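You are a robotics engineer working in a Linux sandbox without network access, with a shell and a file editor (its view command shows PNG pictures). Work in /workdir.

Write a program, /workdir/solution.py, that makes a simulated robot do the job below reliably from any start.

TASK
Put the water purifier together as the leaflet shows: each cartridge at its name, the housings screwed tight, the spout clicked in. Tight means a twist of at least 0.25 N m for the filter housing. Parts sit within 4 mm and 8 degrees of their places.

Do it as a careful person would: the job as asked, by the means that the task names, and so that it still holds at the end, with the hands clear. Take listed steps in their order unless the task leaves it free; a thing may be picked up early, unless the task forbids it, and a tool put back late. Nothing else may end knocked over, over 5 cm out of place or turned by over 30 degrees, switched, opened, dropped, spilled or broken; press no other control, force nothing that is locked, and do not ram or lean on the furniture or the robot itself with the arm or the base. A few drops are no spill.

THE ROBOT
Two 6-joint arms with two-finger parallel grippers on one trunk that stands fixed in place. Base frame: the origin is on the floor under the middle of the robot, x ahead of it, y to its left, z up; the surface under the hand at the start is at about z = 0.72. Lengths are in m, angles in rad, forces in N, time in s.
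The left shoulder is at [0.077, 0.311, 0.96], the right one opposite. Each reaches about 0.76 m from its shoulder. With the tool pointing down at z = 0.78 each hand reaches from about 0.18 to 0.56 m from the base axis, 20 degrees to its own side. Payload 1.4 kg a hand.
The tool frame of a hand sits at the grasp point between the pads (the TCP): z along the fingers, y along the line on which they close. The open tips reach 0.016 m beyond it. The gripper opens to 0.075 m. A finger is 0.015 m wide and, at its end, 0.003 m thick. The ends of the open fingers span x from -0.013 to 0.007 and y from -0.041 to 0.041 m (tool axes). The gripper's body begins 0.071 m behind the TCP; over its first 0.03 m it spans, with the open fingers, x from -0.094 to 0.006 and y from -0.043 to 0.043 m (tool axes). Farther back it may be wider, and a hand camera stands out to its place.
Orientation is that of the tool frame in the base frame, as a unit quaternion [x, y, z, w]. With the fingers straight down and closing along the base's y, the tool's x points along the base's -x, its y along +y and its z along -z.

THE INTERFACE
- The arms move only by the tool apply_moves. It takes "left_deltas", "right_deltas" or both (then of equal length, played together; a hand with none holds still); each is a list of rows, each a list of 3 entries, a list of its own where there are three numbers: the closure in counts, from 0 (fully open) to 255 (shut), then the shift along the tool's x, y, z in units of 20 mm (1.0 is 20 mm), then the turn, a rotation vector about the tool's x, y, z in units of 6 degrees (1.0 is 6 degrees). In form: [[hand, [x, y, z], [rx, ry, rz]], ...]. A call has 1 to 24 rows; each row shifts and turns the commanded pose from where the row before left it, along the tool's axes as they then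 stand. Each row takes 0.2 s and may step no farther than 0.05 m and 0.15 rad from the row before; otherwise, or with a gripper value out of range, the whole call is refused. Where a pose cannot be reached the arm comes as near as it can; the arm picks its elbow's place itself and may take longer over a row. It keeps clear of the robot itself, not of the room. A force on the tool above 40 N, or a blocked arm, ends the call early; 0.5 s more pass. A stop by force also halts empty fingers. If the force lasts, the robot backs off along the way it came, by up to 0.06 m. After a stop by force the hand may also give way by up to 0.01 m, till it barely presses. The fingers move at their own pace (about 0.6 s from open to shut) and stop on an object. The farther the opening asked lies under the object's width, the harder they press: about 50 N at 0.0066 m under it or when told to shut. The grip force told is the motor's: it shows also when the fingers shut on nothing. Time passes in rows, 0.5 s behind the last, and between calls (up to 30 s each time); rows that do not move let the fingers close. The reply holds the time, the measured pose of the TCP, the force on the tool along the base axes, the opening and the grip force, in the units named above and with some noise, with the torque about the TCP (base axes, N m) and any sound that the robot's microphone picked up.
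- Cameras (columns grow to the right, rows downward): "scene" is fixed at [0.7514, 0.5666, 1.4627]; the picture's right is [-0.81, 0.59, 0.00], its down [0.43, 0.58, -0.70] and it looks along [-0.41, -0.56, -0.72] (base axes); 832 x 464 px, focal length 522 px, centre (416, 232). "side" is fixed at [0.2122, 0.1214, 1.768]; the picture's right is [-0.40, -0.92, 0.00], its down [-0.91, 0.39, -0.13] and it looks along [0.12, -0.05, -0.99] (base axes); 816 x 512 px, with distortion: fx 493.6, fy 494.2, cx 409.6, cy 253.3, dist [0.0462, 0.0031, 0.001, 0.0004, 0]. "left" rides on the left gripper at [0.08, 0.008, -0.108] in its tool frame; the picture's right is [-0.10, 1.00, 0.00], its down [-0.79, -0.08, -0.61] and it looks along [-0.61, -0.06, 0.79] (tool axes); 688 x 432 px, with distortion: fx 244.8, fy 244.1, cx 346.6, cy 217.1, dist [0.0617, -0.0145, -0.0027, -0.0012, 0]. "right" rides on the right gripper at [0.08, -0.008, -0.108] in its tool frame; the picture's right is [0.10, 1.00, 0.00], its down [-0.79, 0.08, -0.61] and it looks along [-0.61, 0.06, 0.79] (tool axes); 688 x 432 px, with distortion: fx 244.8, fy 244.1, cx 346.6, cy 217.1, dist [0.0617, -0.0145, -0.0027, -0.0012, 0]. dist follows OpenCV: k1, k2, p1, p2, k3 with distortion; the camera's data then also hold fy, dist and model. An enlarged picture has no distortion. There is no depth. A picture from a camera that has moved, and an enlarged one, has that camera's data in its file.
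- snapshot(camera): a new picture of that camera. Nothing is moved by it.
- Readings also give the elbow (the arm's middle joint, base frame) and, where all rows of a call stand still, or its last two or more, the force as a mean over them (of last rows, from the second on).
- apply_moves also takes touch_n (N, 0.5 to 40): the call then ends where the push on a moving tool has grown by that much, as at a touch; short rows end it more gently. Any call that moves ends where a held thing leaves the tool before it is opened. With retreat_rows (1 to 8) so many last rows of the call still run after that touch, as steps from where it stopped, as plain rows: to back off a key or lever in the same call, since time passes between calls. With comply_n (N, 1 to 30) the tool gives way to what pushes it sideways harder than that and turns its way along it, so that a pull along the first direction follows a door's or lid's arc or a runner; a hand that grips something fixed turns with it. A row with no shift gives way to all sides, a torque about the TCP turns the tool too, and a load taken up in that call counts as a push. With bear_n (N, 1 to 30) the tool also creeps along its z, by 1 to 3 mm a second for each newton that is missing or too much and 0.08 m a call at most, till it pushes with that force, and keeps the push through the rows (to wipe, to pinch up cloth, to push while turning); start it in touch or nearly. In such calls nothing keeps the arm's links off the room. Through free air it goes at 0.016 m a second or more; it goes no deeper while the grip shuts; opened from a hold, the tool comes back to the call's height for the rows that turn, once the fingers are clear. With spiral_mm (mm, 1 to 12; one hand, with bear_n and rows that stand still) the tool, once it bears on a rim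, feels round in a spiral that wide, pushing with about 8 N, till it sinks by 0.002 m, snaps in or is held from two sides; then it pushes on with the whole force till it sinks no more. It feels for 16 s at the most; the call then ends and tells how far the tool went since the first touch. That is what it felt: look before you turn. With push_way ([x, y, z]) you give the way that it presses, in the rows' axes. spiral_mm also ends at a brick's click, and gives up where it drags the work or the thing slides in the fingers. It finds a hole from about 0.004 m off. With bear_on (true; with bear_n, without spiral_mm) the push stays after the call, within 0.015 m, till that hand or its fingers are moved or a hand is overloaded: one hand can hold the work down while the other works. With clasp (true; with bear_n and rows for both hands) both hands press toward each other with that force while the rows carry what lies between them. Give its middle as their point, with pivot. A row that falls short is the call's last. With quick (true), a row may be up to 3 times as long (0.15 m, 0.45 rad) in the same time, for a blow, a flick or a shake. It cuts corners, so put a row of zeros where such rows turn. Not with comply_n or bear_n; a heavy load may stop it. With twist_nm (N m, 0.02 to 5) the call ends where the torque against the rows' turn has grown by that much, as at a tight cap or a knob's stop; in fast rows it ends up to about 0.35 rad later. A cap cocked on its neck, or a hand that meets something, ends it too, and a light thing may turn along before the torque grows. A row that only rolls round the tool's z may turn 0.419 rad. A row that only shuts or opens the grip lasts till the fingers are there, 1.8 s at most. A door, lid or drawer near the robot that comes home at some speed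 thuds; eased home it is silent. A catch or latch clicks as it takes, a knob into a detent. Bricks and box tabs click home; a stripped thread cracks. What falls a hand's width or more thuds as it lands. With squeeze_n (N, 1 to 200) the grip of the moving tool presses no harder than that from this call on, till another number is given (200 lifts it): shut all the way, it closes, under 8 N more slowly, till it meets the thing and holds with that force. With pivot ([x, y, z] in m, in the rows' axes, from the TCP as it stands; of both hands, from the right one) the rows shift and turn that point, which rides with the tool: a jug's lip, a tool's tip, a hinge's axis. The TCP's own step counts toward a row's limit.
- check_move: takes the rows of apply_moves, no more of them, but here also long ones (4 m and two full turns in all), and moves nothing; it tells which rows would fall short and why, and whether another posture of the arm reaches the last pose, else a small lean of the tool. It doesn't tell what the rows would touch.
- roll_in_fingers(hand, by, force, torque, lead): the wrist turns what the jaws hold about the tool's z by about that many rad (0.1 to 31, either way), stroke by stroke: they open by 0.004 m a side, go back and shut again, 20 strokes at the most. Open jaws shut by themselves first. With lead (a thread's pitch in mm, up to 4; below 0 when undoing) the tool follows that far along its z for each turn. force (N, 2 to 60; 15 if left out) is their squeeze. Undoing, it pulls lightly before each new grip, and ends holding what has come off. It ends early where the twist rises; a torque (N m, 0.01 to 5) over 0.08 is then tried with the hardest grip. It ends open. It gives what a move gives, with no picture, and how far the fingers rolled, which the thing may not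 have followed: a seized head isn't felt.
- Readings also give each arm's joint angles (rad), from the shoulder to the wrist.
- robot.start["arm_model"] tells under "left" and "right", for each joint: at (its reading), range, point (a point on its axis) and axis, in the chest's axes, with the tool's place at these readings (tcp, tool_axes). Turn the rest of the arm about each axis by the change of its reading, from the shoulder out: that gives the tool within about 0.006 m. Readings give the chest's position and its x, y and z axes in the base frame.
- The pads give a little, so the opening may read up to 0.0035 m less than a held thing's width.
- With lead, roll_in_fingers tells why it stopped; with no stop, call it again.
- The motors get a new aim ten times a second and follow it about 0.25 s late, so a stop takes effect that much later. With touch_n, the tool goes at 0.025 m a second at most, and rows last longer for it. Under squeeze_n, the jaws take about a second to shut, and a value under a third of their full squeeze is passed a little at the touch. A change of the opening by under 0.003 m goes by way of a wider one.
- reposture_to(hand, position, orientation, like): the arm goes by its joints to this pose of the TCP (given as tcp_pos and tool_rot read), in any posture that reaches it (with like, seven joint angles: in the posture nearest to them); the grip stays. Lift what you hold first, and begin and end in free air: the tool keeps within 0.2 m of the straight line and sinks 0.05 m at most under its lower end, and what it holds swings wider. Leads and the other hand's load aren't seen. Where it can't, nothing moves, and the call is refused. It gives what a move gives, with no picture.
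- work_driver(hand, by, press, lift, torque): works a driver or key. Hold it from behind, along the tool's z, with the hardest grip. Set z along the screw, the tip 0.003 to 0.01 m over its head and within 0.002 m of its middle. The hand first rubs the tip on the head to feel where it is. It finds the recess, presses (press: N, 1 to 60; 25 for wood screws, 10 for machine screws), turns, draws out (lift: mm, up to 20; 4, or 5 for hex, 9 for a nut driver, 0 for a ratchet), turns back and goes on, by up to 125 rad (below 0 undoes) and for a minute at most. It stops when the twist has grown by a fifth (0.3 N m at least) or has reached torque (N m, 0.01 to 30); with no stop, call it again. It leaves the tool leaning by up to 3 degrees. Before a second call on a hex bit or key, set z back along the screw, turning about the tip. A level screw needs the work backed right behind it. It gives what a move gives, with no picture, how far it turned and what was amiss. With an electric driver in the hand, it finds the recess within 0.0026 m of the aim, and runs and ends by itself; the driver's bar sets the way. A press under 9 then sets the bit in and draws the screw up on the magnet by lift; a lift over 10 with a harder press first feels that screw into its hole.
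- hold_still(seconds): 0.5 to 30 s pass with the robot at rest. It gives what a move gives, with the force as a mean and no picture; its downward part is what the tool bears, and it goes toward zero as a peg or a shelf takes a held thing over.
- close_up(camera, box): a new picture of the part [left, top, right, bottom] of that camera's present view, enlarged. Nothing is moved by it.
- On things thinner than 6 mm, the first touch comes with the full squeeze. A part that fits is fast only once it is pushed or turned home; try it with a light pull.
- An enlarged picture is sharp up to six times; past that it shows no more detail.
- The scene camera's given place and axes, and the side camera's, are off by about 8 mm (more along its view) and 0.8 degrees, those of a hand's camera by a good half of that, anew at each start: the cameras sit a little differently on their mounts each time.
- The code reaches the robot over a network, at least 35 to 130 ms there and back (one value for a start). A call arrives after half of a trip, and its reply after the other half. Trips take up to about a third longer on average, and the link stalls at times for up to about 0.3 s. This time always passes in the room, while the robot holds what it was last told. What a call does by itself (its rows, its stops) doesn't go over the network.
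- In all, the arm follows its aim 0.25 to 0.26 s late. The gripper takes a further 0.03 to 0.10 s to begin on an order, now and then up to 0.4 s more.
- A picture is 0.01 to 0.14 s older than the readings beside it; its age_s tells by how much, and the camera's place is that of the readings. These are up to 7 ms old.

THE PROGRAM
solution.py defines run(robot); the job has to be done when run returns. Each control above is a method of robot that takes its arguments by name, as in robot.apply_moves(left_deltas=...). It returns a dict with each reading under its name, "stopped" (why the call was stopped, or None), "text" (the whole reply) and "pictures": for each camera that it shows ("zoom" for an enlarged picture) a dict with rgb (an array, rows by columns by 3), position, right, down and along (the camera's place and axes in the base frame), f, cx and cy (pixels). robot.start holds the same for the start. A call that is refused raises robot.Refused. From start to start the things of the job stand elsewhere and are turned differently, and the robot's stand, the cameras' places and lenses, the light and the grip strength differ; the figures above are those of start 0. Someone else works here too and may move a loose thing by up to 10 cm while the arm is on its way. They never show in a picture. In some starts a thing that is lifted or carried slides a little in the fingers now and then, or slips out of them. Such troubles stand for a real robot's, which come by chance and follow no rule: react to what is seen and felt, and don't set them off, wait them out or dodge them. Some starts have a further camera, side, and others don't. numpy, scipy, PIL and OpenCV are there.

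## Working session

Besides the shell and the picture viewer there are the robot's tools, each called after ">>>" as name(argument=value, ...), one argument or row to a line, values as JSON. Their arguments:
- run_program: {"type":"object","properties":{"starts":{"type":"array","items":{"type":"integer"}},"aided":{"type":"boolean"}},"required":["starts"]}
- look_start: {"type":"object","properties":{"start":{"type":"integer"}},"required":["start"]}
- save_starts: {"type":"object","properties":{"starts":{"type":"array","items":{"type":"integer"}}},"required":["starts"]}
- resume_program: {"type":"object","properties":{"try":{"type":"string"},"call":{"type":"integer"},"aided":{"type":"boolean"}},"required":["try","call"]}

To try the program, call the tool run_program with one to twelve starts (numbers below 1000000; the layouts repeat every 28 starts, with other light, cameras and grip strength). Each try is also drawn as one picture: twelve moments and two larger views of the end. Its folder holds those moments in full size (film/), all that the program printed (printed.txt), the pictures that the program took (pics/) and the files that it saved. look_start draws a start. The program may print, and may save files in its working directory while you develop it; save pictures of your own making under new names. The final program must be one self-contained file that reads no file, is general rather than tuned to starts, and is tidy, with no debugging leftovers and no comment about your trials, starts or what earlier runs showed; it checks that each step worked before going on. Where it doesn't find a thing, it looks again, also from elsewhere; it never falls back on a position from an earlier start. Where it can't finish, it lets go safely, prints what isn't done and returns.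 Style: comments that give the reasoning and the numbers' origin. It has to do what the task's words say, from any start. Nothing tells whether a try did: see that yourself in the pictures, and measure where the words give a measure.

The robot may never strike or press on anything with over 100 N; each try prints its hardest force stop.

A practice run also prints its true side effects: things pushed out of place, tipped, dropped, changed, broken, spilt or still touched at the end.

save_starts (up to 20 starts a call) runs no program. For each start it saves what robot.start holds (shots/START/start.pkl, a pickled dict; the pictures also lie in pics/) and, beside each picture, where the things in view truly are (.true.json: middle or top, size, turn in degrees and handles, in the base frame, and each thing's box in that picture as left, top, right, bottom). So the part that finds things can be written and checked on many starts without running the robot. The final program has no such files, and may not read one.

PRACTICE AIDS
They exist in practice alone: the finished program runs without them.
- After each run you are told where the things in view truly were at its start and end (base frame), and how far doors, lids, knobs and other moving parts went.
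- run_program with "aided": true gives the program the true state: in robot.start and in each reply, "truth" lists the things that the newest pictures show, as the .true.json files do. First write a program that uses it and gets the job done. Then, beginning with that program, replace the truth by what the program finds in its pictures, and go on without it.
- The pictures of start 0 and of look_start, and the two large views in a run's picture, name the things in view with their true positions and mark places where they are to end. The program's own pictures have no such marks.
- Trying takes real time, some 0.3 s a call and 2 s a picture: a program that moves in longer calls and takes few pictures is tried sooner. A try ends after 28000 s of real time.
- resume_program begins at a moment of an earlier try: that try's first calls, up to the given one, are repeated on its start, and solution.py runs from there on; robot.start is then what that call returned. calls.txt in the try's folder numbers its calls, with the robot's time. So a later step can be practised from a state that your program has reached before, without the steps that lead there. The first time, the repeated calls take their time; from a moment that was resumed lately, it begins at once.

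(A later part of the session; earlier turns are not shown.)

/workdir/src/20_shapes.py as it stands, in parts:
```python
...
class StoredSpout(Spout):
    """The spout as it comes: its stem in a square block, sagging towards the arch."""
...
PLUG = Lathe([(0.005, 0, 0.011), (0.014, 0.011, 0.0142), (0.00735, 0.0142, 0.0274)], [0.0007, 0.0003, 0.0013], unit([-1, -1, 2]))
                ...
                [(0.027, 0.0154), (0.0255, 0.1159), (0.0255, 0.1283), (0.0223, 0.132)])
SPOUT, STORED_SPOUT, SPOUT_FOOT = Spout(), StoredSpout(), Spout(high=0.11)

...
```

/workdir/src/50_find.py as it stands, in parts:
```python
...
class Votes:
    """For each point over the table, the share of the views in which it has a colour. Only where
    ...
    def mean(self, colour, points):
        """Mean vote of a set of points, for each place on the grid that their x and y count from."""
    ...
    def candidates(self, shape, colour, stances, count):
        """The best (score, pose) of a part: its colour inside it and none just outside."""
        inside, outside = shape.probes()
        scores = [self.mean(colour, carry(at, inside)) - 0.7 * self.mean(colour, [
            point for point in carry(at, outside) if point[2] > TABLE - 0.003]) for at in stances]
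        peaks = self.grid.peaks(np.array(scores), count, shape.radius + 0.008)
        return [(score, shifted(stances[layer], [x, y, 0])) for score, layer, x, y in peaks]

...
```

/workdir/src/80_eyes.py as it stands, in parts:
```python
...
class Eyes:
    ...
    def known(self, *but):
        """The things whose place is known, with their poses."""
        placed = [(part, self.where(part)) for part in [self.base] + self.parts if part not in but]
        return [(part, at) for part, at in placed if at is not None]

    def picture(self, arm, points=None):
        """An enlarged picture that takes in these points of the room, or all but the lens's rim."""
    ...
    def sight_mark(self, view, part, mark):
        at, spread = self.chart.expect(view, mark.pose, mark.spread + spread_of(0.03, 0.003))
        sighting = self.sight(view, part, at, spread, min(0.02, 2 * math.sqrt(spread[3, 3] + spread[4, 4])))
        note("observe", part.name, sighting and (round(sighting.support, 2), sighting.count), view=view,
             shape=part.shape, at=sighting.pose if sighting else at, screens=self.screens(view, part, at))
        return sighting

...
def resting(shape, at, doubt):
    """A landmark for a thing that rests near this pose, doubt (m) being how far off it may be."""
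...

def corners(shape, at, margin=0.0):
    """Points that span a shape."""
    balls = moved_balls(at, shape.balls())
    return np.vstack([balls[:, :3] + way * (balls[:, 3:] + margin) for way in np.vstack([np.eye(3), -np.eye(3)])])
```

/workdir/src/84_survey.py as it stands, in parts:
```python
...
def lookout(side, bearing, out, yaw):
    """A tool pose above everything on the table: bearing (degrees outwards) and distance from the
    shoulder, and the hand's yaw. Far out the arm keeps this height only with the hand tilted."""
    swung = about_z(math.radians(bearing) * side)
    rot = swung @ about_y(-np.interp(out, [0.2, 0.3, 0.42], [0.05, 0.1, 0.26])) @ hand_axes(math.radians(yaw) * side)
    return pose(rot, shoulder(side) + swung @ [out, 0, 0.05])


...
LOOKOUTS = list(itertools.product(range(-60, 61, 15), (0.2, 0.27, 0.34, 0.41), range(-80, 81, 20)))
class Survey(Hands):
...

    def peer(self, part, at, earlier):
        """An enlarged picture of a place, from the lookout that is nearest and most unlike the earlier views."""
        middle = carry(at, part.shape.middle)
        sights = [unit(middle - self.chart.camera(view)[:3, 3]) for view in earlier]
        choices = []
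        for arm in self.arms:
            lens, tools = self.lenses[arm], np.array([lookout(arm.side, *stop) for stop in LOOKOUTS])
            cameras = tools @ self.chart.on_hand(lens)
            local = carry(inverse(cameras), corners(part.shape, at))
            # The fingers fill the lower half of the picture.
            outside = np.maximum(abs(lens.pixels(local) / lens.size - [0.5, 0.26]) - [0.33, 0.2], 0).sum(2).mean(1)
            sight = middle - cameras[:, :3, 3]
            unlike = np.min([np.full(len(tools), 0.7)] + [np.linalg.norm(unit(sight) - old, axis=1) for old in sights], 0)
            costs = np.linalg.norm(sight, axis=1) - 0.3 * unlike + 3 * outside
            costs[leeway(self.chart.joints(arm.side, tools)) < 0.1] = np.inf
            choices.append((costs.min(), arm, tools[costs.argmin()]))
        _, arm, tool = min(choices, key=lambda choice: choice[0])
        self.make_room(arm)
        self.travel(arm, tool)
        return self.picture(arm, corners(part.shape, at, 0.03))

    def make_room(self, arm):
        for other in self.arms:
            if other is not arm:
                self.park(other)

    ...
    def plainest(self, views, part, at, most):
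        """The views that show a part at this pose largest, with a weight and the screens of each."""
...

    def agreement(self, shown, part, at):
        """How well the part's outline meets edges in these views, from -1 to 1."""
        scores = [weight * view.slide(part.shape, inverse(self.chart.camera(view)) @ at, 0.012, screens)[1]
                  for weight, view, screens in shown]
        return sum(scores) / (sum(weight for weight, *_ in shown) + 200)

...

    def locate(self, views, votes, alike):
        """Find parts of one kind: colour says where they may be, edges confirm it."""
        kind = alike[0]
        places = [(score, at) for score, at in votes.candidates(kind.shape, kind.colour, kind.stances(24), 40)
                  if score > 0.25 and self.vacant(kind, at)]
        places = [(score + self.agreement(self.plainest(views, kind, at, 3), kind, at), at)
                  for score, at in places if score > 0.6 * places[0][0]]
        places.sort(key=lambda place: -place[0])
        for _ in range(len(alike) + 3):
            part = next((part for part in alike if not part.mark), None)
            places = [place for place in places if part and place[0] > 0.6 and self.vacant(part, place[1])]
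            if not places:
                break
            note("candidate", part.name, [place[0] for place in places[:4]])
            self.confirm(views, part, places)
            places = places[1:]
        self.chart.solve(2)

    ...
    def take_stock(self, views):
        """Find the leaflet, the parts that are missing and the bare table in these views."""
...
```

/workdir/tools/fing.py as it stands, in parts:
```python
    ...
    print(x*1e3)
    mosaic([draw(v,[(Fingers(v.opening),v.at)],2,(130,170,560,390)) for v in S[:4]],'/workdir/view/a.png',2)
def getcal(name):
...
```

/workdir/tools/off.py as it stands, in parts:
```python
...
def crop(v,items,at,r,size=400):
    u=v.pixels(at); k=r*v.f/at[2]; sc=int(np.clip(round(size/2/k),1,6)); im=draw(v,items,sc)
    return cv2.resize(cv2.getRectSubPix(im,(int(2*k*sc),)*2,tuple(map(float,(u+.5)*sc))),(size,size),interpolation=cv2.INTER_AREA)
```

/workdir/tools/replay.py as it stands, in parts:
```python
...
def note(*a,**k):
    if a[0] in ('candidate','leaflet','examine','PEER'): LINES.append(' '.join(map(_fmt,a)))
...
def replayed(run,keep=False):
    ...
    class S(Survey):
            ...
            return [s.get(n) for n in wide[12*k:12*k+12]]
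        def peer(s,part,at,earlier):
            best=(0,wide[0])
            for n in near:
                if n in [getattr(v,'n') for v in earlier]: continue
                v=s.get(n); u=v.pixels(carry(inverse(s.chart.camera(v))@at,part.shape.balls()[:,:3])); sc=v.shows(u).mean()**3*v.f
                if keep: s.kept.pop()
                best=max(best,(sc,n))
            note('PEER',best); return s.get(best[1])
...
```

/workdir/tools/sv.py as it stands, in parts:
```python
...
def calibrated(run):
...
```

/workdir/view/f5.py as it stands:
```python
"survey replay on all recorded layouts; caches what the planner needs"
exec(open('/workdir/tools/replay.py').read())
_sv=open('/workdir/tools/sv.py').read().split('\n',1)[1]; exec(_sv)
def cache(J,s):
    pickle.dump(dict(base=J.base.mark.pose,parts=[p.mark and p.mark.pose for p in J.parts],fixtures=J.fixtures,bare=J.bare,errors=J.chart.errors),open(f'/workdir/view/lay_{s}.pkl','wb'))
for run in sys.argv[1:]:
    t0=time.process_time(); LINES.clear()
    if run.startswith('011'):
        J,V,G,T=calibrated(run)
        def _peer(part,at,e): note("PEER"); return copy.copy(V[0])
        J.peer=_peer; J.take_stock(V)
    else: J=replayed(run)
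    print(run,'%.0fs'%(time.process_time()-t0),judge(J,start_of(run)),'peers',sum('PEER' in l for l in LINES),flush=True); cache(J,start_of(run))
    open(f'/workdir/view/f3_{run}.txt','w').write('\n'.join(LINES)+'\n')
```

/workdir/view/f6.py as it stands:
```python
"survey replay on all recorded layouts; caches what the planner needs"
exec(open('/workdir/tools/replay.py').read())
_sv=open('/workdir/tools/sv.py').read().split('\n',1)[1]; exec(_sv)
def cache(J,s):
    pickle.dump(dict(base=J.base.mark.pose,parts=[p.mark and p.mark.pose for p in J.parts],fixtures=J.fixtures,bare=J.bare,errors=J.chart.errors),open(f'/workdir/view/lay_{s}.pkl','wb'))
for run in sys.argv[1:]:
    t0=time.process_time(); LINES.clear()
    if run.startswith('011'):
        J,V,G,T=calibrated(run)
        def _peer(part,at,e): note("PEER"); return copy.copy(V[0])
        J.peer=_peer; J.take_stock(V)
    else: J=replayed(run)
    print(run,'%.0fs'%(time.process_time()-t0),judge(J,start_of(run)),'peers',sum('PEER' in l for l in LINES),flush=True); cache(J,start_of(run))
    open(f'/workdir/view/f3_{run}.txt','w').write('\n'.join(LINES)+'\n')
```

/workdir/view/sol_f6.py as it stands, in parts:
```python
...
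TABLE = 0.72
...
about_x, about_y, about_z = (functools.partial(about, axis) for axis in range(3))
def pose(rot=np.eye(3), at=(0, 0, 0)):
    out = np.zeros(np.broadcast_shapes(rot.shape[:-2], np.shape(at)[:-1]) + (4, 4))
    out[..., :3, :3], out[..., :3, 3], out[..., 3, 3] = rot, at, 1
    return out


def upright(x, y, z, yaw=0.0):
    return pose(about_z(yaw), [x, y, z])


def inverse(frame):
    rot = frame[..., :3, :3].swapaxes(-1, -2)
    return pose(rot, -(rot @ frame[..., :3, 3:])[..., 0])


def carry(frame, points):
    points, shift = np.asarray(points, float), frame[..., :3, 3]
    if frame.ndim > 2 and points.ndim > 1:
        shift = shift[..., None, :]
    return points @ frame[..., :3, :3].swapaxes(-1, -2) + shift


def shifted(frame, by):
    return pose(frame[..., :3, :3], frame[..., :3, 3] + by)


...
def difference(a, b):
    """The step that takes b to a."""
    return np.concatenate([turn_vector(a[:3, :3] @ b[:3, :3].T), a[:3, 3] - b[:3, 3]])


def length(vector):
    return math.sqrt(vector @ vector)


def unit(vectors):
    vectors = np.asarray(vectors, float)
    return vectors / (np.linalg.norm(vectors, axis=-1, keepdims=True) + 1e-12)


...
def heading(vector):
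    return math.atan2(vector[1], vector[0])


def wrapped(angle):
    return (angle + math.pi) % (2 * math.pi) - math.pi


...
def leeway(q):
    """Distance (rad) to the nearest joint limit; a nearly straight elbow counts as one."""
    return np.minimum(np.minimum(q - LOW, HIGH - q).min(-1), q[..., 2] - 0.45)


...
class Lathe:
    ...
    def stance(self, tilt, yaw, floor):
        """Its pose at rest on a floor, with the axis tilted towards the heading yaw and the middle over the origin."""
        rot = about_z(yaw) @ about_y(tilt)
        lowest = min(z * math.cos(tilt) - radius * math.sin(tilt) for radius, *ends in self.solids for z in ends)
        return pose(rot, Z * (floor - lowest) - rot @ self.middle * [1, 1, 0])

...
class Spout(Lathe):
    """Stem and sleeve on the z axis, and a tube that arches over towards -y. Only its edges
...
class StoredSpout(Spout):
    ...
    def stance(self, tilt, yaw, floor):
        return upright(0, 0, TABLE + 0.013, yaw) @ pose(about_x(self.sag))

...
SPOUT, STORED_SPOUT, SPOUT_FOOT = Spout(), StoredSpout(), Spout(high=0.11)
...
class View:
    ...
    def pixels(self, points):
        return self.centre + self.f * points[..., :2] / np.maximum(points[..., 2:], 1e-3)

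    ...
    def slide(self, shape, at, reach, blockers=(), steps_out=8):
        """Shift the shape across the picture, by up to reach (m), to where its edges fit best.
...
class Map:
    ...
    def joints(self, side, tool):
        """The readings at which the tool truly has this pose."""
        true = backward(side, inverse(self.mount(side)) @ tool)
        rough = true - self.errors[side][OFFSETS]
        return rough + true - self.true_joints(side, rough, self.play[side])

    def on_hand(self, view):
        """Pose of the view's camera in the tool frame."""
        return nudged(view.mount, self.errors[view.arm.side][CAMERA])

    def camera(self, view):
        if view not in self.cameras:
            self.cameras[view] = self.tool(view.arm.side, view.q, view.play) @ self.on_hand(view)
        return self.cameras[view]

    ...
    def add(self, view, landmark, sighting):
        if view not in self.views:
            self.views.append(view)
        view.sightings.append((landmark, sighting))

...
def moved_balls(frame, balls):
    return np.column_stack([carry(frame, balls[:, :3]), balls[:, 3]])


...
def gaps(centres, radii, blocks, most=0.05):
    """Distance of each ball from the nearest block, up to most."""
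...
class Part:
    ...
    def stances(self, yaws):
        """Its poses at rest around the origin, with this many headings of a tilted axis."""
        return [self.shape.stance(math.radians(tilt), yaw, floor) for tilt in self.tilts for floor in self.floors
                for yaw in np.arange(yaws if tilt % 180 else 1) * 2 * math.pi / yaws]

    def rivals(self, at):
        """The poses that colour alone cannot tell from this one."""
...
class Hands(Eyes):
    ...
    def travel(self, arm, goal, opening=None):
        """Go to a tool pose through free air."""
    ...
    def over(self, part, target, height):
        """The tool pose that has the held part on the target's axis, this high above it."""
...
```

```bash
cd /workdir; export OMP_NUM_THREADS=1; cat > view/f7.py <<'E'
exec(open('/workdir/tools/replay.py').read())
ims=[]
for run in sys.argv[1:]:
    J=replayed(run,True); at=J.spout.mark.pose
    for w,v,scr in J.plainest(J.kept,J.spout,at,4):
        loc=inverse(J.chart.camera(v))@at
        ims.append(crop(v,[(STORED_SPOUT,loc,scr)],carry(loc,[0,0,.12]),.14,440))
        arch=Spout(low=.165)
        print(run,v.n,round(w),[round(v.slide(arch,inverse(J.chart.camera(v))@at@pose(about_z(a)),.006,scr)[1],2) for a in np.radians(np.arange(0,360,30))])
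    while len(ims)%4: ims.append(ims[0]*0)
cv2.imwrite('/workdir/view/a.png',np.vstack([np.hstack(ims[i:i+4]) for i in range(0,len(ims),4)]))
E
python3 view/f7.py 025_start40 025_start35
```

```text
025_start40 62 2017 [0.91, 0.86, 0.86, 0.64, 0.56, 0.39, 0.33, 0.57, 0.43, 1.0, 0.73, 0.81]
025_start40 20 1132 [0.0, 0.0, 0.0, 0.7, 0.46, 0.43, 0.29, 0.0, 0.0, 0.0, 0.0, 0.0]
025_start40 12 990 [0.58, 0.71, 0.41, 0.36, 0.43, 0.58, 0.61, 0.63, 0.76, 0.94, 0.44, 0.41]
025_start40 57 973 [0.64, 0.51, 0.73, 0.79, 0.57, 0.54, 0.52, 0.62, 0.59, 0.97, 0.65, 0.76]
025_start35 26 3785 [0.81, 0.69, 0.7, 0.42, 0.32, 0.39, 0.36, 0.4, 0.37, 0.28, 0.31, 0.55]
025_start35 18 1078 [0.93, 0.56, 0.45, 0.42, 0.4, 0.36, 0.34, 0.54, 0.55, 0.43, 0.5, 0.94]
025_start35 15 1070 [0.88, 0.82, 0.69, 0.66, 0.82, 0.78, 0.58, 0.71, 0.42, 0.57, 0.6, 0.73]
025_start35 12 1058 [0.96, 0.58, 0.62, 0.64, 0.49, 0.37, 0.29, 0.29, 0.39, 0.39, 0.63, 0.53]
```

View /workdir/view/a.png

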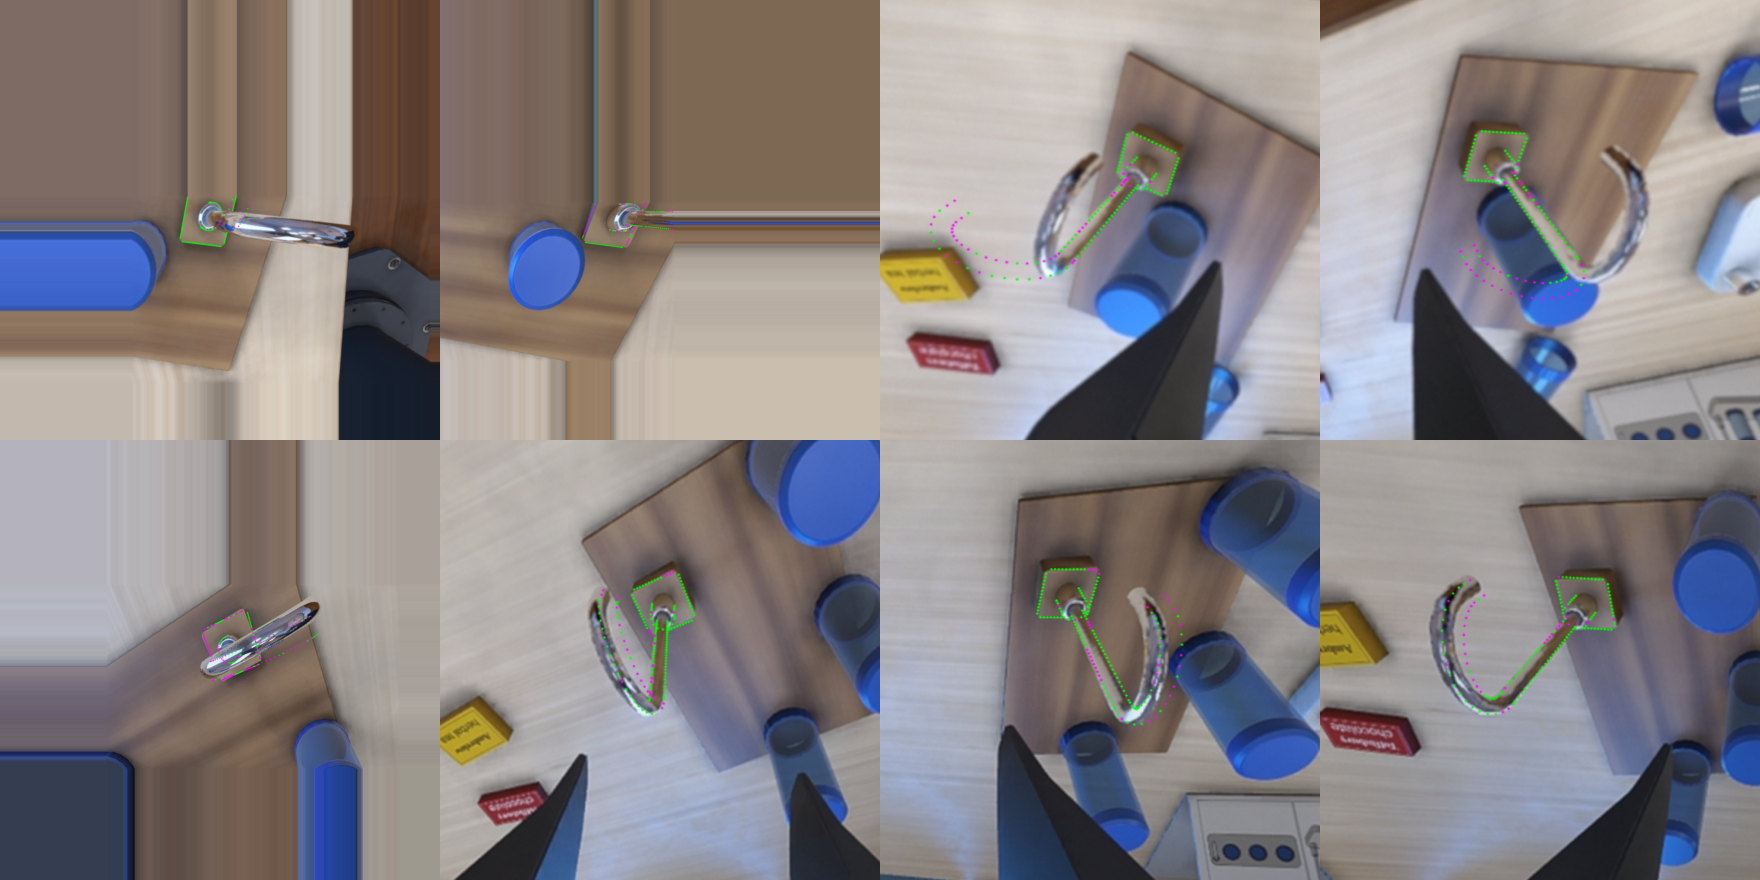

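```bash
cd /workdir; export OMP_NUM_THREADS=1; python3 - <<'E'
p='/workdir/src/84_survey.py'; s=open(p).read()
old=s[s.index("    def agreement("):s.index("    def locate(")]
new='''    def agreement(self, shown, shape, at):
        """How well an outline meets edges in these views, from -1 to 1."""
        scores = [weight * view.slide(shape, inverse(self.chart.camera(view)) @ at, 0.012, screens)[1]
                  for weight, view, screens in shown]
        return sum(scores) / (sum(weight for weight, *_ in shown) + 200)

    def vacant(self, part, at):
        balls = moved_balls(at, part.shape.balls())
        blocks = self.fixtures + [one for other, where in self.known(part) for one in other.shape.blocks(where)]
        return gaps(balls[:, :3], balls[:, 3], blocks).min() > -0.012

    def examine(self, views, part, poses):
        """Of these poses, the one that the views bear out best: the share of its outline that was
        found, a landmark for it, and the sightings."""
        shown = self.plainest(views, part, poses[0], 5)
        # Only the arch tells which way the spout faces.
        shape, most = (SPOUT_ARCH, 1) if part is self.spout else (part.shape, 4)
        tried = []
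        for at in sorted(poses, key=lambda at: -self.agreement(shown[:5 - most // 2], shape, at) - stands(at)):
            if len(tried) < most and all(length(difference(at, mark.pose)[:3]) > 0.5 for _, mark, _ in tried):
                mark = resting(part.shape, at, 0.006)
                fits = [(weight, view, self.sight_mark(view, part, mark)) for weight, view, _ in shown]
                share = sum(weight * fit.support for weight, _, fit in fits if fit) / (sum(one[0] for one in shown) + 1)
                tried.append((share, mark, [(view, fit) for _, view, fit in fits if fit]))
        note("examine", part.name, [(one[0], len(one[2]), round(math.degrees(math.acos(min(1, one[1].pose[2, 2])))), round(math.degrees(heading(one[1].pose[:3, 0])))) for one in tried], len(shown), carry(poses[0], part.shape.middle), poses[0][:3, 2])
        # Most parts stand, so it takes clear evidence to believe that one has tipped over.
        return max(tried, key=lambda one: one[0] + 0.08 * stands(one[1].pose))

    def confirm(self, views, part, places):
        """Check a place by its edges, with closer looks while there is doubt."""
        at, close = places[0][1], []
        poses = part.rivals(at)
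        poses += [other for _, other in places[1:4] if length((other - at)[:3, 3]) < 0.1 and abs(other[2, 2] - at[2, 2]) > 0.5]
        while True:
            share, mark, fits = self.examine(views + close, part, poses)
            # From afar other things pass for the chrome spout, and a standing plug for a tipped one.
            tricky = part is self.spout or part.shape is PLUG and not stands(mark.pose)
            enough = len(close) == 2 or len(fits) > 2 - len(close) and (close or not tricky)
            if enough and share > (0.75, part.shape.plain - 0.1, 0.5)[len(close)]:
                part.mark = mark
                for view, fit in fits:
                    self.chart.add(view, mark, fit)
                return
            if len(close) == 2 or close and not any(view in close for view, _ in fits) and share < 0.3:
                return
            points = np.vstack([corners(part.shape, rival) for rival in part.rivals(mark.pose)[::4]])
            close.append(self.peer(points, close + [view for view, _ in fits[:2]]))

'''
s=s.replace(old,new)
s=s.replace("self.agreement(self.plainest(views, kind, at, 3), kind, at)","self.agreement(self.plainest(views, kind, at, 3), kind.shape, at)")
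old=s[s.index("    def peer("):s.index("    def make_room(")]
new='''    def peer(self, points, earlier=()):
        """An enlarged picture of some points, from the lookout that is nearest and most unlike the earlier views."""
        middle = points.mean(0)
        sights = [unit(middle - self.chart.camera(view)[:3, 3]) for view in earlier]
        choices = []
        for arm in self.arms:
            lens, tools = self.lenses[arm], np.array([lookout(arm.side, *stop) for stop in LOOKOUTS])
            cameras = tools @ self.chart.on_hand(lens)
            local = carry(inverse(cameras), points)
            # The fingers fill the lower half of the picture.
            outside = np.maximum(abs(lens.pixels(local) / lens.size - [0.5, 0.26]) - [0.33, 0.2], 0).sum(2).mean(1)
            sight = middle - cameras[:, :3, 3]
            unlike = np.min([np.full(len(tools), 0.7)] + [np.linalg.norm(unit(sight) - old, axis=1) for old in sights], 0)
            costs = np.linalg.norm(sight, axis=1) - 0.3 * unlike + 3 * outside
            costs[leeway(self.chart.joints(arm.side, tools)) < 0.1] = np.inf
            choices.append((costs.min(), arm, tools[costs.argmin()]))
        _, arm, tool = min(choices, key=lambda choice: choice[0])
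        self.make_room(arm)
        self.travel(arm, tool)
        return self.picture(arm, widened(points, 0.03))

'''
s=s.replace(old,new)
open(p,'w').write(s)
p='/workdir/src/80_eyes.py'; s=open(p).read()
old=s[s.index("def corners("):]
new='''def stands(at):
    return bool(at[2, 2] > 0.9)


def widened(points, margin):
    return np.vstack([points + way * margin for way in np.vstack([np.eye(3), -np.eye(3)])])


def corners(shape, at, margin=0.0):
    """Points that span a shape."""
    balls = moved_balls(at, shape.balls())
    return widened(balls[:, :3], balls[:, 3:] + margin)
'''
s=s.replace(old,new); open(p,'w').write(s)
p='/workdir/src/20_shapes.py'; s=open(p).read()
s=s.replace("SPOUT, STORED_SPOUT, SPOUT_FOOT = Spout(), StoredSpout(), Spout(high=0.11)","SPOUT, STORED_SPOUT, SPOUT_FOOT, SPOUT_ARCH = Spout(), StoredSpout(), Spout(high=0.11), Spout(low=0.165)")
open(p,'w').write(s)
p='/workdir/tools/replay.py'; s=open(p).read()
s=s.replace("def peer(s,part,at,earlier):","def peer(s,points,earlier=()):").replace("u=v.pixels(carry(inverse(s.chart.camera(v))@at,part.shape.balls()[:,:3]))","u=v.pixels(carry(inverse(s.chart.camera(v)),points))")
open(p,'w').write(s)
p='/workdir/view/f5.py'; s=open(p).read()
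s=s.replace("def _peer(part,at,e)","def _peer(points,e)"); open(p,'w').write(s)
E
cp view/f5.py view/f6.py; (python3 view/f5.py 011_start{0,1,2,3,4,5} 025_start30 025_start35 > view/f5a.txt 2>&1 &) ;  python3 view/f6.py 011_start{6,7,8,9,10,11} 025_start38 025_start40; sleep 15; cat view/f5a.txt
```

```text
011_start6 15s seal:1/1/0 seal:1/1/0 seal:0/0/0 sedi:3/1/0 carb:7/5/0 mine:3/0/0 end :4/2/0 end :0/-1/0 end :3/2/0 hous:3/1/0 hous:2/0/0 hous:3/0/0 spou:6/-3/0 yaw10 peers 6
011_start7 13s seal:1/0/1 seal:1/1/0 seal:2/1/0 sedi:2/0/1 carb:2/-1/0 mine:1/1/0 end :0/1/0 end :0/1/0 end :1/0/0 hous:2/0/0 hous:2/0/0 hous:3/-1/0 spou:4/-4/0 yaw-1 peers 3
011_start8 16s seal:2/0/0 seal:2/1/0 seal:2/0/0 sedi:4/1/0 carb:3/0/1 mine:3/1/0 end :0/1/0 end :4/0/0 end :1/-1/0 hous:2/0/0 hous:1/-1/0 hous:1/-1/0 spou:5/-1/0 yaw-5 peers 3
011_start9 28s seal:0/0/0 seal:0/0/0 seal:0/-1/0 sedi:0/-2/0 carb:0/-2/0 mine:0/-1/0 end :0/0/0 end :0/-2/1 end :MISSING hous:1/1/0 hous:0/-1/0 hous:1/-4/0 spou:20/-3/0!! yaw39 peers 8
011_start10 28s seal:0/0/0 seal:0/0/0 seal:0/0/0 sedi:1/-1/0 carb:1/-1/0 mine:1/-1/3 end :0/0/0 end :0/-1/0 end :MISSING hous:0/1/0 hous:2/-1/0 hous:1/-1/0 spou:51/-1/0!! yaw-166 peers 7
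011_start11 20s seal:1/1/1 seal:2/2/1 seal:1/0/1 sedi:3/0/0 carb:2/-1/0 mine:2/2/0 end :1/2/0 end :1/2/0 end :1/1/0 hous:0/1/0 hous:2/0/0 hous:1/0/0 spou:2/2/0 yaw0 peers 4
025_start38 36s seal:0/0/0 seal:0/0/0 seal:0/0/0 sedi:1/0/0 carb:1/1/0 mine:1/1/0 end :0/0/0 end :1/-1/0 end :1/0/0 hous:0/1/0 hous:1/0/0 hous:1/-1/0 spou:1/-5/0 yaw0 peers 3
025_start40 55s seal:1/2/1 seal:1/0/0 seal:1/0/0 sedi:1/0/0 carb:1/-2/0 mine:1/1/0 end :2/1/0 end :0/1/0 end :1/-3/0 hous:0/4/0 hous:2/-5/1 hous:1/0/1 spou:6/-6/0 yaw0 peers 6
011_start0 14s seal:2/0/0 seal:1/0/0 seal:1/0/0 sedi:1/0/0 carb:1/0/0 mine:1/-1/0 end :1/0/0 end :0/0/0 end :0/0/0 hous:0/0/0 hous:0/0/0 hous:0/-1/0 spou:17/-12/0!! yaw-41 peers 1
011_start1 15s seal:0/0/0 seal:0/-1/0 seal:0/-1/0 sedi:0/-2/0 carb:0/-3/0 mine:0/-1/0 end :0/0/0 end :0/-1/0 end :0/-1/0 hous:0/0/0 hous:0/0/0 hous:3/2/1 spou:20/-8/0!! yaw-50 peers 3
011_start2 21s seal:1/0/0 seal:1/0/0 seal:2/0/0 sedi:2/0/0 carb:3/0/0 mine:2/0/0 end :3/-2/63!! end :1/0/1 end :1/-1/0 hous:0/0/0 hous:1/0/0 hous:2/0/0 spou:278/-6/2!! yaw106 peers 11
011_start3 19s seal:1/0/0 seal:0/-1/0 seal:0/0/0 sedi:1/0/0 carb:1/4/0 mine:1/-1/0 end :0/0/0 end :0/-1/164!! end :0/-1/0 hous:0/0/1 hous:0/1/0 hous:0/1/0 spou:43/-4/0!! yaw-136 peers 4
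011_start4 23s seal:0/1/0 seal:0/0/1 seal:0/0/1 sedi:1/0/0 carb:1/0/0 mine:0/1/0 end :0/1/0 end :0/-1/0 end :MISSING hous:0/1/0 hous:0/-1/0 hous:0/0/0 spou:36/0/0!! yaw-86 peers 5
011_start5 18s seal:1/0/0 seal:1/0/0 seal:1/-1/0 sedi:28/-39/89!! carb:5/4/0 mine:2/1/0 end :1/0/0 end :1/1/0 end :0/-1/0 hous:1/-1/0 hous:0/0/0 hous:0/0/0 spou:3/-2/0 yaw0 peers 4
025_start30 60s seal:2/-1/0 seal:1/0/0 seal:2/-1/0 sedi:2/0/0 carb:2/0/1 mine:2/0/0 end :2/0/0 end :2/-2/0 end :0/0/0 hous:0/0/0 hous:0/0/0 hous:2/-1/0 spou:1/-1/0 yaw0 peers 15
```

```bash
cd /workdir; export OMP_NUM_THREADS=1; cat > view/f7.py <<'E'
exec(open('/workdir/tools/sv.py').read())
def note(*a,**k): pass
for run in sys.argv[1:]:
    J,V,G,T=calibrated(run); J.peer=lambda p,e:copy.copy(V[0]); J.parts.remove(J.spout); J.take_stock(V)
    b=[t for t in T if 'base' in t['name']][0]; G=J.base.mark.pose@inverse(upright(*b['centre'][:2],TABLE,np.radians(b['yaw'])))
    t=[t for t in T if 'spout' in t['name']][0]; yaw=np.radians(t['yaw']); c=np.array(t['centre'])+about_z(yaw)@Y*.0235
    votes=Votes(V,[J.chart.camera(v) for v in V]); P=votes.candidates(STORED_SPOUT,'chrome',J.spout.stances(24),6); true=(G@upright(c[0],c[1],0))[:2,3]
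    at=min(P,key=lambda p:length(p[1][:2,3]-true))[1]; print(run,'cand off',(at[:2,3]-true)*1e3)
    ys=np.radians(np.arange(0,360,15)); sh=J.plainest(V,J.spout,at,5)
    for nm,shape,reach in (('arch12',SPOUT_ARCH,.012),('arch5',SPOUT_ARCH,.005),('tube',Spout(low=.1),.012),('full',STORED_SPOUT,.012)):
        sc=[]
        for y in ys:
            p=shifted(STORED_SPOUT.stance(0,yaw+y+heading(G[:3,0]),0),at[:3,3]*[1,1,0])
            sc.append(sum(w*v.slide(shape,inverse(J.chart.camera(v))@p,reach,s)[1] for w,v,s in sh)/(sum(w for w,*_ in sh)+200))
        print('  %6s'%nm,'best %4d'%np.degrees(wrapped(ys[np.argmax(sc)])),' '.join('%2d'%(100*x) for x in sc))
E
cp view/f7.py view/f8.py; python3 view/f8.py 011_start{0,1,3,4} > view/f5a.txt & python3 view/f7.py 011_start{6,9,10,2}; wait; cat view/f5a.txt
```

```text
011_start6 cand off [9.84 5.22]
  arch12 best   15 78 79 53 49 50 46 49 44 46 61 53 49 33 34 32 34 60 61 55 62 59 66 52 63
   arch5 best   15 75 79 49 45 45 38 37 40 40 54 41 35 24 25 21 24 49 44 42 52 49 53 43 52
    tube best    0 90 89 64 62 63 62 61 61 62 82 71 71 72 70 66 67 69 66 61 67 66 71 67 73
    full best    0 89 86 83 83 82 81 84 81 80 80 76 76 77 74 73 75 74 73 72 73 73 76 74 76
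011_start9 cand off [5.75 3.92]
  arch12 best  -45 52 46 37 29 62 53 46 42 49 50 48 42 39 39 37 42 45 49 60 48 48 69 34 35
   arch5 best  -45 52 40 31 24 54 48 38 40 41 43 41 34 32 30 27 30 38 40 54 45 44 63 29 31
    tube best    0 90 84 77 73 70 66 66 53 59 55 54 52 52 50 50 51 53 55 62 55 57 68 78 74
    full best    0 89 81 77 76 73 73 74 72 72 73 73 71 70 68 69 69 72 73 78 75 76 80 79 77
011_start10 cand off [6.43 3.59]
  arch12 best -165 70 67 55 54 56 48 34 38 41 44 46 66 71 74 61 53 43 40 45 51 55 42 50 54
   arch5 best   15 55 62 48 44 48 34 27 32 32 39 41 57 57 53 50 41 33 33 35 38 43 33 42 38
    tube best    0 91 86 79 80 80 72 66 68 70 74 72 72 76 78 68 67 60 57 60 64 66 71 76 78
    full best    0 87 83 78 79 79 75 73 72 72 76 76 75 79 78 73 72 68 68 72 72 74 74 76 79
011_start2 cand off [-192.71   -3.42]
  arch12 best  -59 59 61 62 60 57 51 57 72 54 38 36 33 34 36 39 38 39 38 56 64 74 58 59 60
   arch5 best  -59 53 54 51 55 47 49 50 65 42 30 28 26 26 25 27 29 31 32 41 62 65 52 56 57
    tube best  -75 67 65 63 65 65 61 63 73 62 54 52 49 49 51 52 51 52 58 62 81 70 66 66 66
    full best  -75 50 50 50 53 53 52 52 56 53 51 50 50 50 50 51 52 52 51 55 59 54 53 52 51
011_start0 cand off [-0.17  3.86]
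  arch12 best -149 60 58 49 45 38 34 34 39 45 56 58 54 53 52 65 60 60 58 58 47 53 59 47 56
   arch5 best    0 58 53 43 38 32 28 28 33 38 50 47 40 37 38 57 52 54 46 45 38 42 50 39 49
    tube best    0 92 89 84 81 77 75 76 79 80 81 80 78 75 72 74 69 69 68 66 68 72 78 83 88
    full best    0 89 86 82 82 80 80 81 81 81 80 81 78 77 75 76 74 74 73 74 74 75 80 83 86
011_start1 cand off [-6.49  7.25]
  arch12 best    0 82 76 73 77 71 64 55 49 45 43 35 32 32 36 39 38 35 32 33 38 60 70 54 64
   arch5 best   29 66 69 71 71 64 54 48 41 37 36 32 29 28 30 34 33 30 29 30 36 55 67 49 48
    tube best    0 83 78 78 77 79 74 70 63 63 60 54 49 50 51 57 56 52 51 51 53 66 77 66 71
    full best    0 82 79 77 79 78 76 74 70 69 68 66 65 64 65 67 67 65 64 65 65 73 77 71 73
011_start3 cand off [-165.12 -127.06]
  arch12 best  -59 45 44 48 46 45 44 39 51 41 31 27 26 26 28 27 31 29 35 47 56 62 37 36 39
   arch5 best  -59 37 36 39 38 37 35 31 39 29 19 15 16 16 20 18 19 19 24 29 52 55 30 29 34
    tube best  -75 64 64 65 65 64 67 62 65 48 44 42 40 41 40 42 42 44 48 53 74 64 66 66 64
    full best  -75 54 54 58 58 59 58 59 58 52 52 49 47 46 44 46 49 49 54 53 61 56 55 58 58
011_start4 cand off [ 9.25 -3.43]
  arch12 best  -75 67 66 57 52 52 48 34 63 60 57 61 60 58 58 58 54 75 76 73 81 63 57 68 65
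   arch5 best  -75 67 54 48 46 49 42 32 49 54 48 48 52 53 53 47 46 56 55 55 74 54 53 62 58
    tube best    0 90 89 83 77 79 77 84 87 83 81 81 80 82 79 79 79 76 72 73 83 67 68 74 84
    full best    0 89 85 82 78 78 79 82 81 79 78 75 78 77 76 74 73 72 73 76 80 71 71 74 81
```

```bash
cd /workdir; export OMP_NUM_THREADS=1; python3 - <<'E'
p='/workdir/src/84_survey.py'; s=open(p).read()
s=s.replace('''        # Only the arch tells which way the spout faces.
        shape, most = (SPOUT_ARCH, 1) if part is self.spout else (part.shape, 4)
        tried = []
        for at in sorted(poses, key=lambda at: -self.agreement(shown[:5 - most // 2], shape, at) - stands(at)):
''','''        # A fit finds few of the chrome arch's edges, so the rough agreement tells the spout's heading better.
        tried, most = [], 1 if part is self.spout else 4
        for at in sorted(poses, key=lambda at: -self.agreement(shown[:5 - most // 2], part, at) - stands(at)):
''')
s=s.replace('''    def agreement(self, shown, shape, at):
        """How well an outline meets edges in these views, from -1 to 1."""
        scores = [weight * view.slide(shape,''','''    def agreement(self, shown, part, at):
        """How well the part's outline meets edges in these views, from -1 to 1."""
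        scores = [weight * view.slide(part.shape,''')
s=s.replace("self.plainest(views, kind, at, 3), kind.shape, at)","self.plainest(views, kind, at, 3), kind, at)")
open(p,'w').write(s)
p='/workdir/src/20_shapes.py'; s=open(p).read()
s=s.replace("SPOUT, STORED_SPOUT, SPOUT_FOOT, SPOUT_ARCH = Spout(), StoredSpout(), Spout(high=0.11), Spout(low=0.165)","SPOUT, STORED_SPOUT, SPOUT_FOOT = Spout(), StoredSpout(), Spout(high=0.11)")
open(p,'w').write(s)
E
(python3 view/f5.py 011_start{0,1,2,3,4,5} 025_start30 025_start35 > view/f5a.txt 2>&1 &) ;  python3 view/f6.py 011_start{6,7,8,9,10,11} 025_start38 025_start40 | sed 's/seal.*mine[^ ]*//'; sleep 35; cat view/f5a.txt| sed 's/seal.*mine[^ ]*//'; grep -v leaflet view/f3_025_start30.txt | cut -c1-200
```

```text
011_start6 24s  end :4/3/0 end :0/-1/0 end :3/2/0 hous:3/2/0 hous:2/0/0 hous:3/0/0 spou:6/0/0 yaw0 peers 6
011_start7 21s  end :0/1/0 end :0/1/0 end :1/0/0 hous:2/0/0 hous:2/0/0 hous:3/-1/0 spou:4/-4/0 yaw-1 peers 3
011_start8 26s  end :0/1/0 end :4/0/0 end :1/-1/0 hous:2/0/0 hous:1/-1/0 hous:1/-1/0 spou:5/-1/0 yaw0 peers 3
011_start9 29s  end :0/0/0 end :0/-1/1 end :MISSING hous:0/1/0 hous:0/-1/0 hous:2/-2/0 spou:2/0/0 yaw0 peers 7
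011_start10 34s  end :0/0/0 end :0/-1/0 end :MISSING hous:0/1/0 hous:2/-1/0 hous:1/-1/0 spou:2/-1/0 yaw0 peers 7
011_start11 24s  end :1/2/0 end :1/2/0 end :1/1/0 hous:0/1/0 hous:2/0/0 hous:1/0/0 spou:2/2/0 yaw0 peers 4
025_start38 38s  end :0/0/0 end :1/0/0 end :1/0/0 hous:0/0/0 hous:1/0/0 hous:1/-1/0 spou:0/-4/0 yaw0 peers 2
025_start40 60s  end :2/1/0 end :0/1/0 end :1/-3/0 hous:0/4/0 hous:2/-5/1 hous:1/0/1 spou:6/-6/0 yaw0 peers 6
011_start0 20s  end :1/0/0 end :0/0/0 end :0/0/0 hous:0/0/0 hous:0/-1/0 hous:1/-1/0 spou:2/-2/0 yaw2 peers 1
011_start1 24s  end :0/0/0 end :0/-1/0 end :0/-1/0 hous:0/0/0 hous:0/0/0 hous:4/1/1 spou:1/1/0 yaw3 peers 3
011_start2 33s  end :3/-2/63!! end :1/0/1 end :1/-1/0 hous:0/0/0 hous:1/0/0 hous:2/0/0 spou:278/-6/2!! yaw106 peers 11
011_start3 25s  end :0/0/0 end :0/-1/164!! end :0/-1/0 hous:0/0/0 hous:0/0/0 hous:1/0/0 spou:0/0/0 yaw-1 peers 3
011_start4 32s  end :0/1/0 end :0/-1/0 end :MISSING hous:0/1/0 hous:0/-1/0 hous:0/0/0 spou:3/0/0 yaw0 peers 5
011_start5 23s  end :1/0/0 end :1/1/0 end :0/-1/0 hous:1/-1/0 hous:0/0/0 hous:0/0/0 spou:3/-2/0 yaw0 peers 4
025_start30 66s  end :2/0/0 end :2/-2/0 end :0/0/0 hous:0/0/0 hous:0/0/0 hous:2/-1/0 spou:1/-1/0 yaw0 peers 15
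025_start35 41s  end :1/1/0 end :2/-1/0 end :0/1/0 hous:2/0/0 hous:3/1/0 hous:3/-2/0 spou:6/0/0 yaw-4 peers 2
candidate seal ring (1.57 1.543 1.516)
examine seal ring ((0.9483 5 0 0)) 5 [0.5   0.172 0.738] [0. 0. 1.]
candidate seal ring (1.543 1.516)
examine seal ring ((0.9636 5 0 0)) 5 [0.412 0.168 0.738] [0. 0. 1.]
candidate seal ring (1.516)
examine seal ring ((0.9132 5 0 0)) 5 [0.588 0.176 0.738] [0. 0. 1.]
candidate mineral cartridge (1.629)
examine mineral cartridge ((0.7935 4 0 0)) 4 [0.312 0.308 0.774] [0. 0. 1.]
candidate carbon cartridge (1.261 1.037 0.9495 0.7828)
examine carbon cartridge ((0.4391 1 90 -90)) 2 [0.516 0.412 0.742] [-0.13  -0.992  0.   ]
PEER (1087 22)
examine carbon cartridge ((0.1216 1 90 -83)) 3 [0.516 0.412 0.742] [-0.13  -0.992  0.   ]
candidate carbon cartridge (1.037 0.9495 0.7828 0.6869)
examine carbon cartridge ((0 0 90 -90)) 2 [0.516 0.384 0.742] [-0.13  -0.992  0.   ]
PEER (1087 22)
examine carbon cartridge ((0 0 90 -97)) 3 [0.516 0.384 0.742] [-0.13  -0.992  0.   ]
candidate carbon cartridge (0.9495 0.7828 0.6869)
examine carbon cartridge ((0 0 90 -97)) 2 [0.516 0.44  0.742] [-0.13  -0.992  0.   ]
PEER (999.2 22)
examine carbon cartridge ((0.09462 1 90 -83)) 3 [0.516 0.44  0.742] [-0.13  -0.992  0.   ]
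candidate carbon cartridge (0.7828 0.6869)
examine carbon cartridge ((0.5238 4 90 90)) 5 [ 0.184 -0.152  0.742] [0.13  0.992 0.   ]
PEER (989 27)
examine carbon cartridge ((0.2465 3 90 90)) 5 [ 0.184 -0.152  0.742] [0.13  0.992 0.   ]
candidate housing (1.503 1.455 1.068 0.9622)
examine housing ((0.8454 5 0 0)) 5 [ 0.344 -0.236  0.79 ] [0. 0. 1.]
candidate housing (1.455 1.068 0.9622 0.7217)
examine housing ((0.8639 5 0 0)) 5 [ 0.444 -0.164  0.79 ] [0. 0. 1.]
candidate housing (1.068 0.9622)
examine housing ((0.9507 1 0 0)) 1 [ 0.6   -0.384  0.79 ] [0. 0. 1.]
PEER (890.7 32)
examine housing ((0.8299 2 0 0)) 2 [ 0.6   -0.384  0.79 ] [0. 0. 1.]
candidate end plug (1.574 1.033)
examine end plug ((0.7746 4 0 0) (0.6137 3 180 180) (0.5116 3 53 -150) (0.4978 3 53 -60)) 5 [0.352 0.256 0.738] [0. 0. 1.]
candidate end plug (1.033)
examine end plug ((0.9385 5 0 0) (0.5104 3 180 180) (0.7416 4 53 -60) (0.3721 2 117 90)) 5 [0.608 0.068 0.738] [0. 0. 1.]
candidate sediment cartridge (1.433 1.203 1.195 1.19)
examine sediment cartridge ((0.7927 5 0 0)) 5 [0.428 0.312 0.774] [0. 0. 1.]
candidate spout (1.167 1.047 1.034 0.9997)
examine spout ((0.9125 2 1 -105)) 2 [ 0.408 -0.471  0.853] [ 0.    -0.023  1.   ]
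PEER (602.5 43)
examine spout ((0.8115 3 1 -105)) 3 [ 0.408 -0.471  0.853] [ 0.    -0.023  1.   ]
PEER tour
candidate carbon cartridge (1.339 1.076 1.018)
examine carbon cartridge ((0.6898 4 90 -90)) 5 [0.516 0.412 0.742] [-0.13  -0.992  0.   ]
PEER (1087 22)
examine carbon cartridge ((0.7386 4 90 -83)) 5 [0.516 0.412 0.742] [-0.13  -0.992  0.   ]
PEER (988.5 64)
examine carbon cartridge ((0.4959 3 90 -83)) 5 [0.516 0.412 0.742] [-0.13  -0.992  0.   ]
candidate carbon cartridge (1.076 1.018)
examine carbon cartridge ((0.7442 5 90 -83)) 5 [0.52  0.384 0.742] [-0.13  -0.992  0.   ]
PEER (1087 22)
examine carbon cartridge ((0.3513 4 90 -83)) 5 [0.52  0.384 0.742] [-0.13  -0.992  0.   ]
PEER (988.5 64)
examine carbon cartridge ((0.2229 3 90 -83)) 5 [0.52  0.384 0.742] [-0.13  -0.992  0.   ]
candidate carbon cartridge (1.018)
examine carbon cartridge ((0 0 90 -97)) 5 [0.516 0.44  0.742] [-0.13  -0.992  0.   ]
PEER (999.2 22)
examine carbon cartridge ((0.162 2 90 -83)) 5 [0.516 0.44  0.742] [-0.13  -0.992  0.   ]
candidate end plug (1.017 0.7356)
examine end plug ((0.628 3 0 0) (0.5377 3 53 120) (0.572 3 53 -150) (0.5286 3 53 -120)) 5 [ 0.576 -0.032  0.738] [0. 0. 1.]
PEER (1126 34)
examine end plug ((0.8766 4 0 0) (0.6988 4 53 -150) (0.6779 4 53 -120) (0.7829 4 117 -150)) 5 [ 0.576 -0.032  0.738] [0. 0. 1.]
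PEER tour
candidate carbon cartridge (1.423 1.092 1.05)
examine carbon cartridge ((0.5111 3 90 -90)) 5 [0.52  0.412 0.742] [-0.13  -0.992  0.   ]
PEER (1087 22)
examine carbon cartridge ((0.8191 5 90 -83)) 5 [0.52  0.412 0.742] [-0.13  -0.992  0.   ]
```

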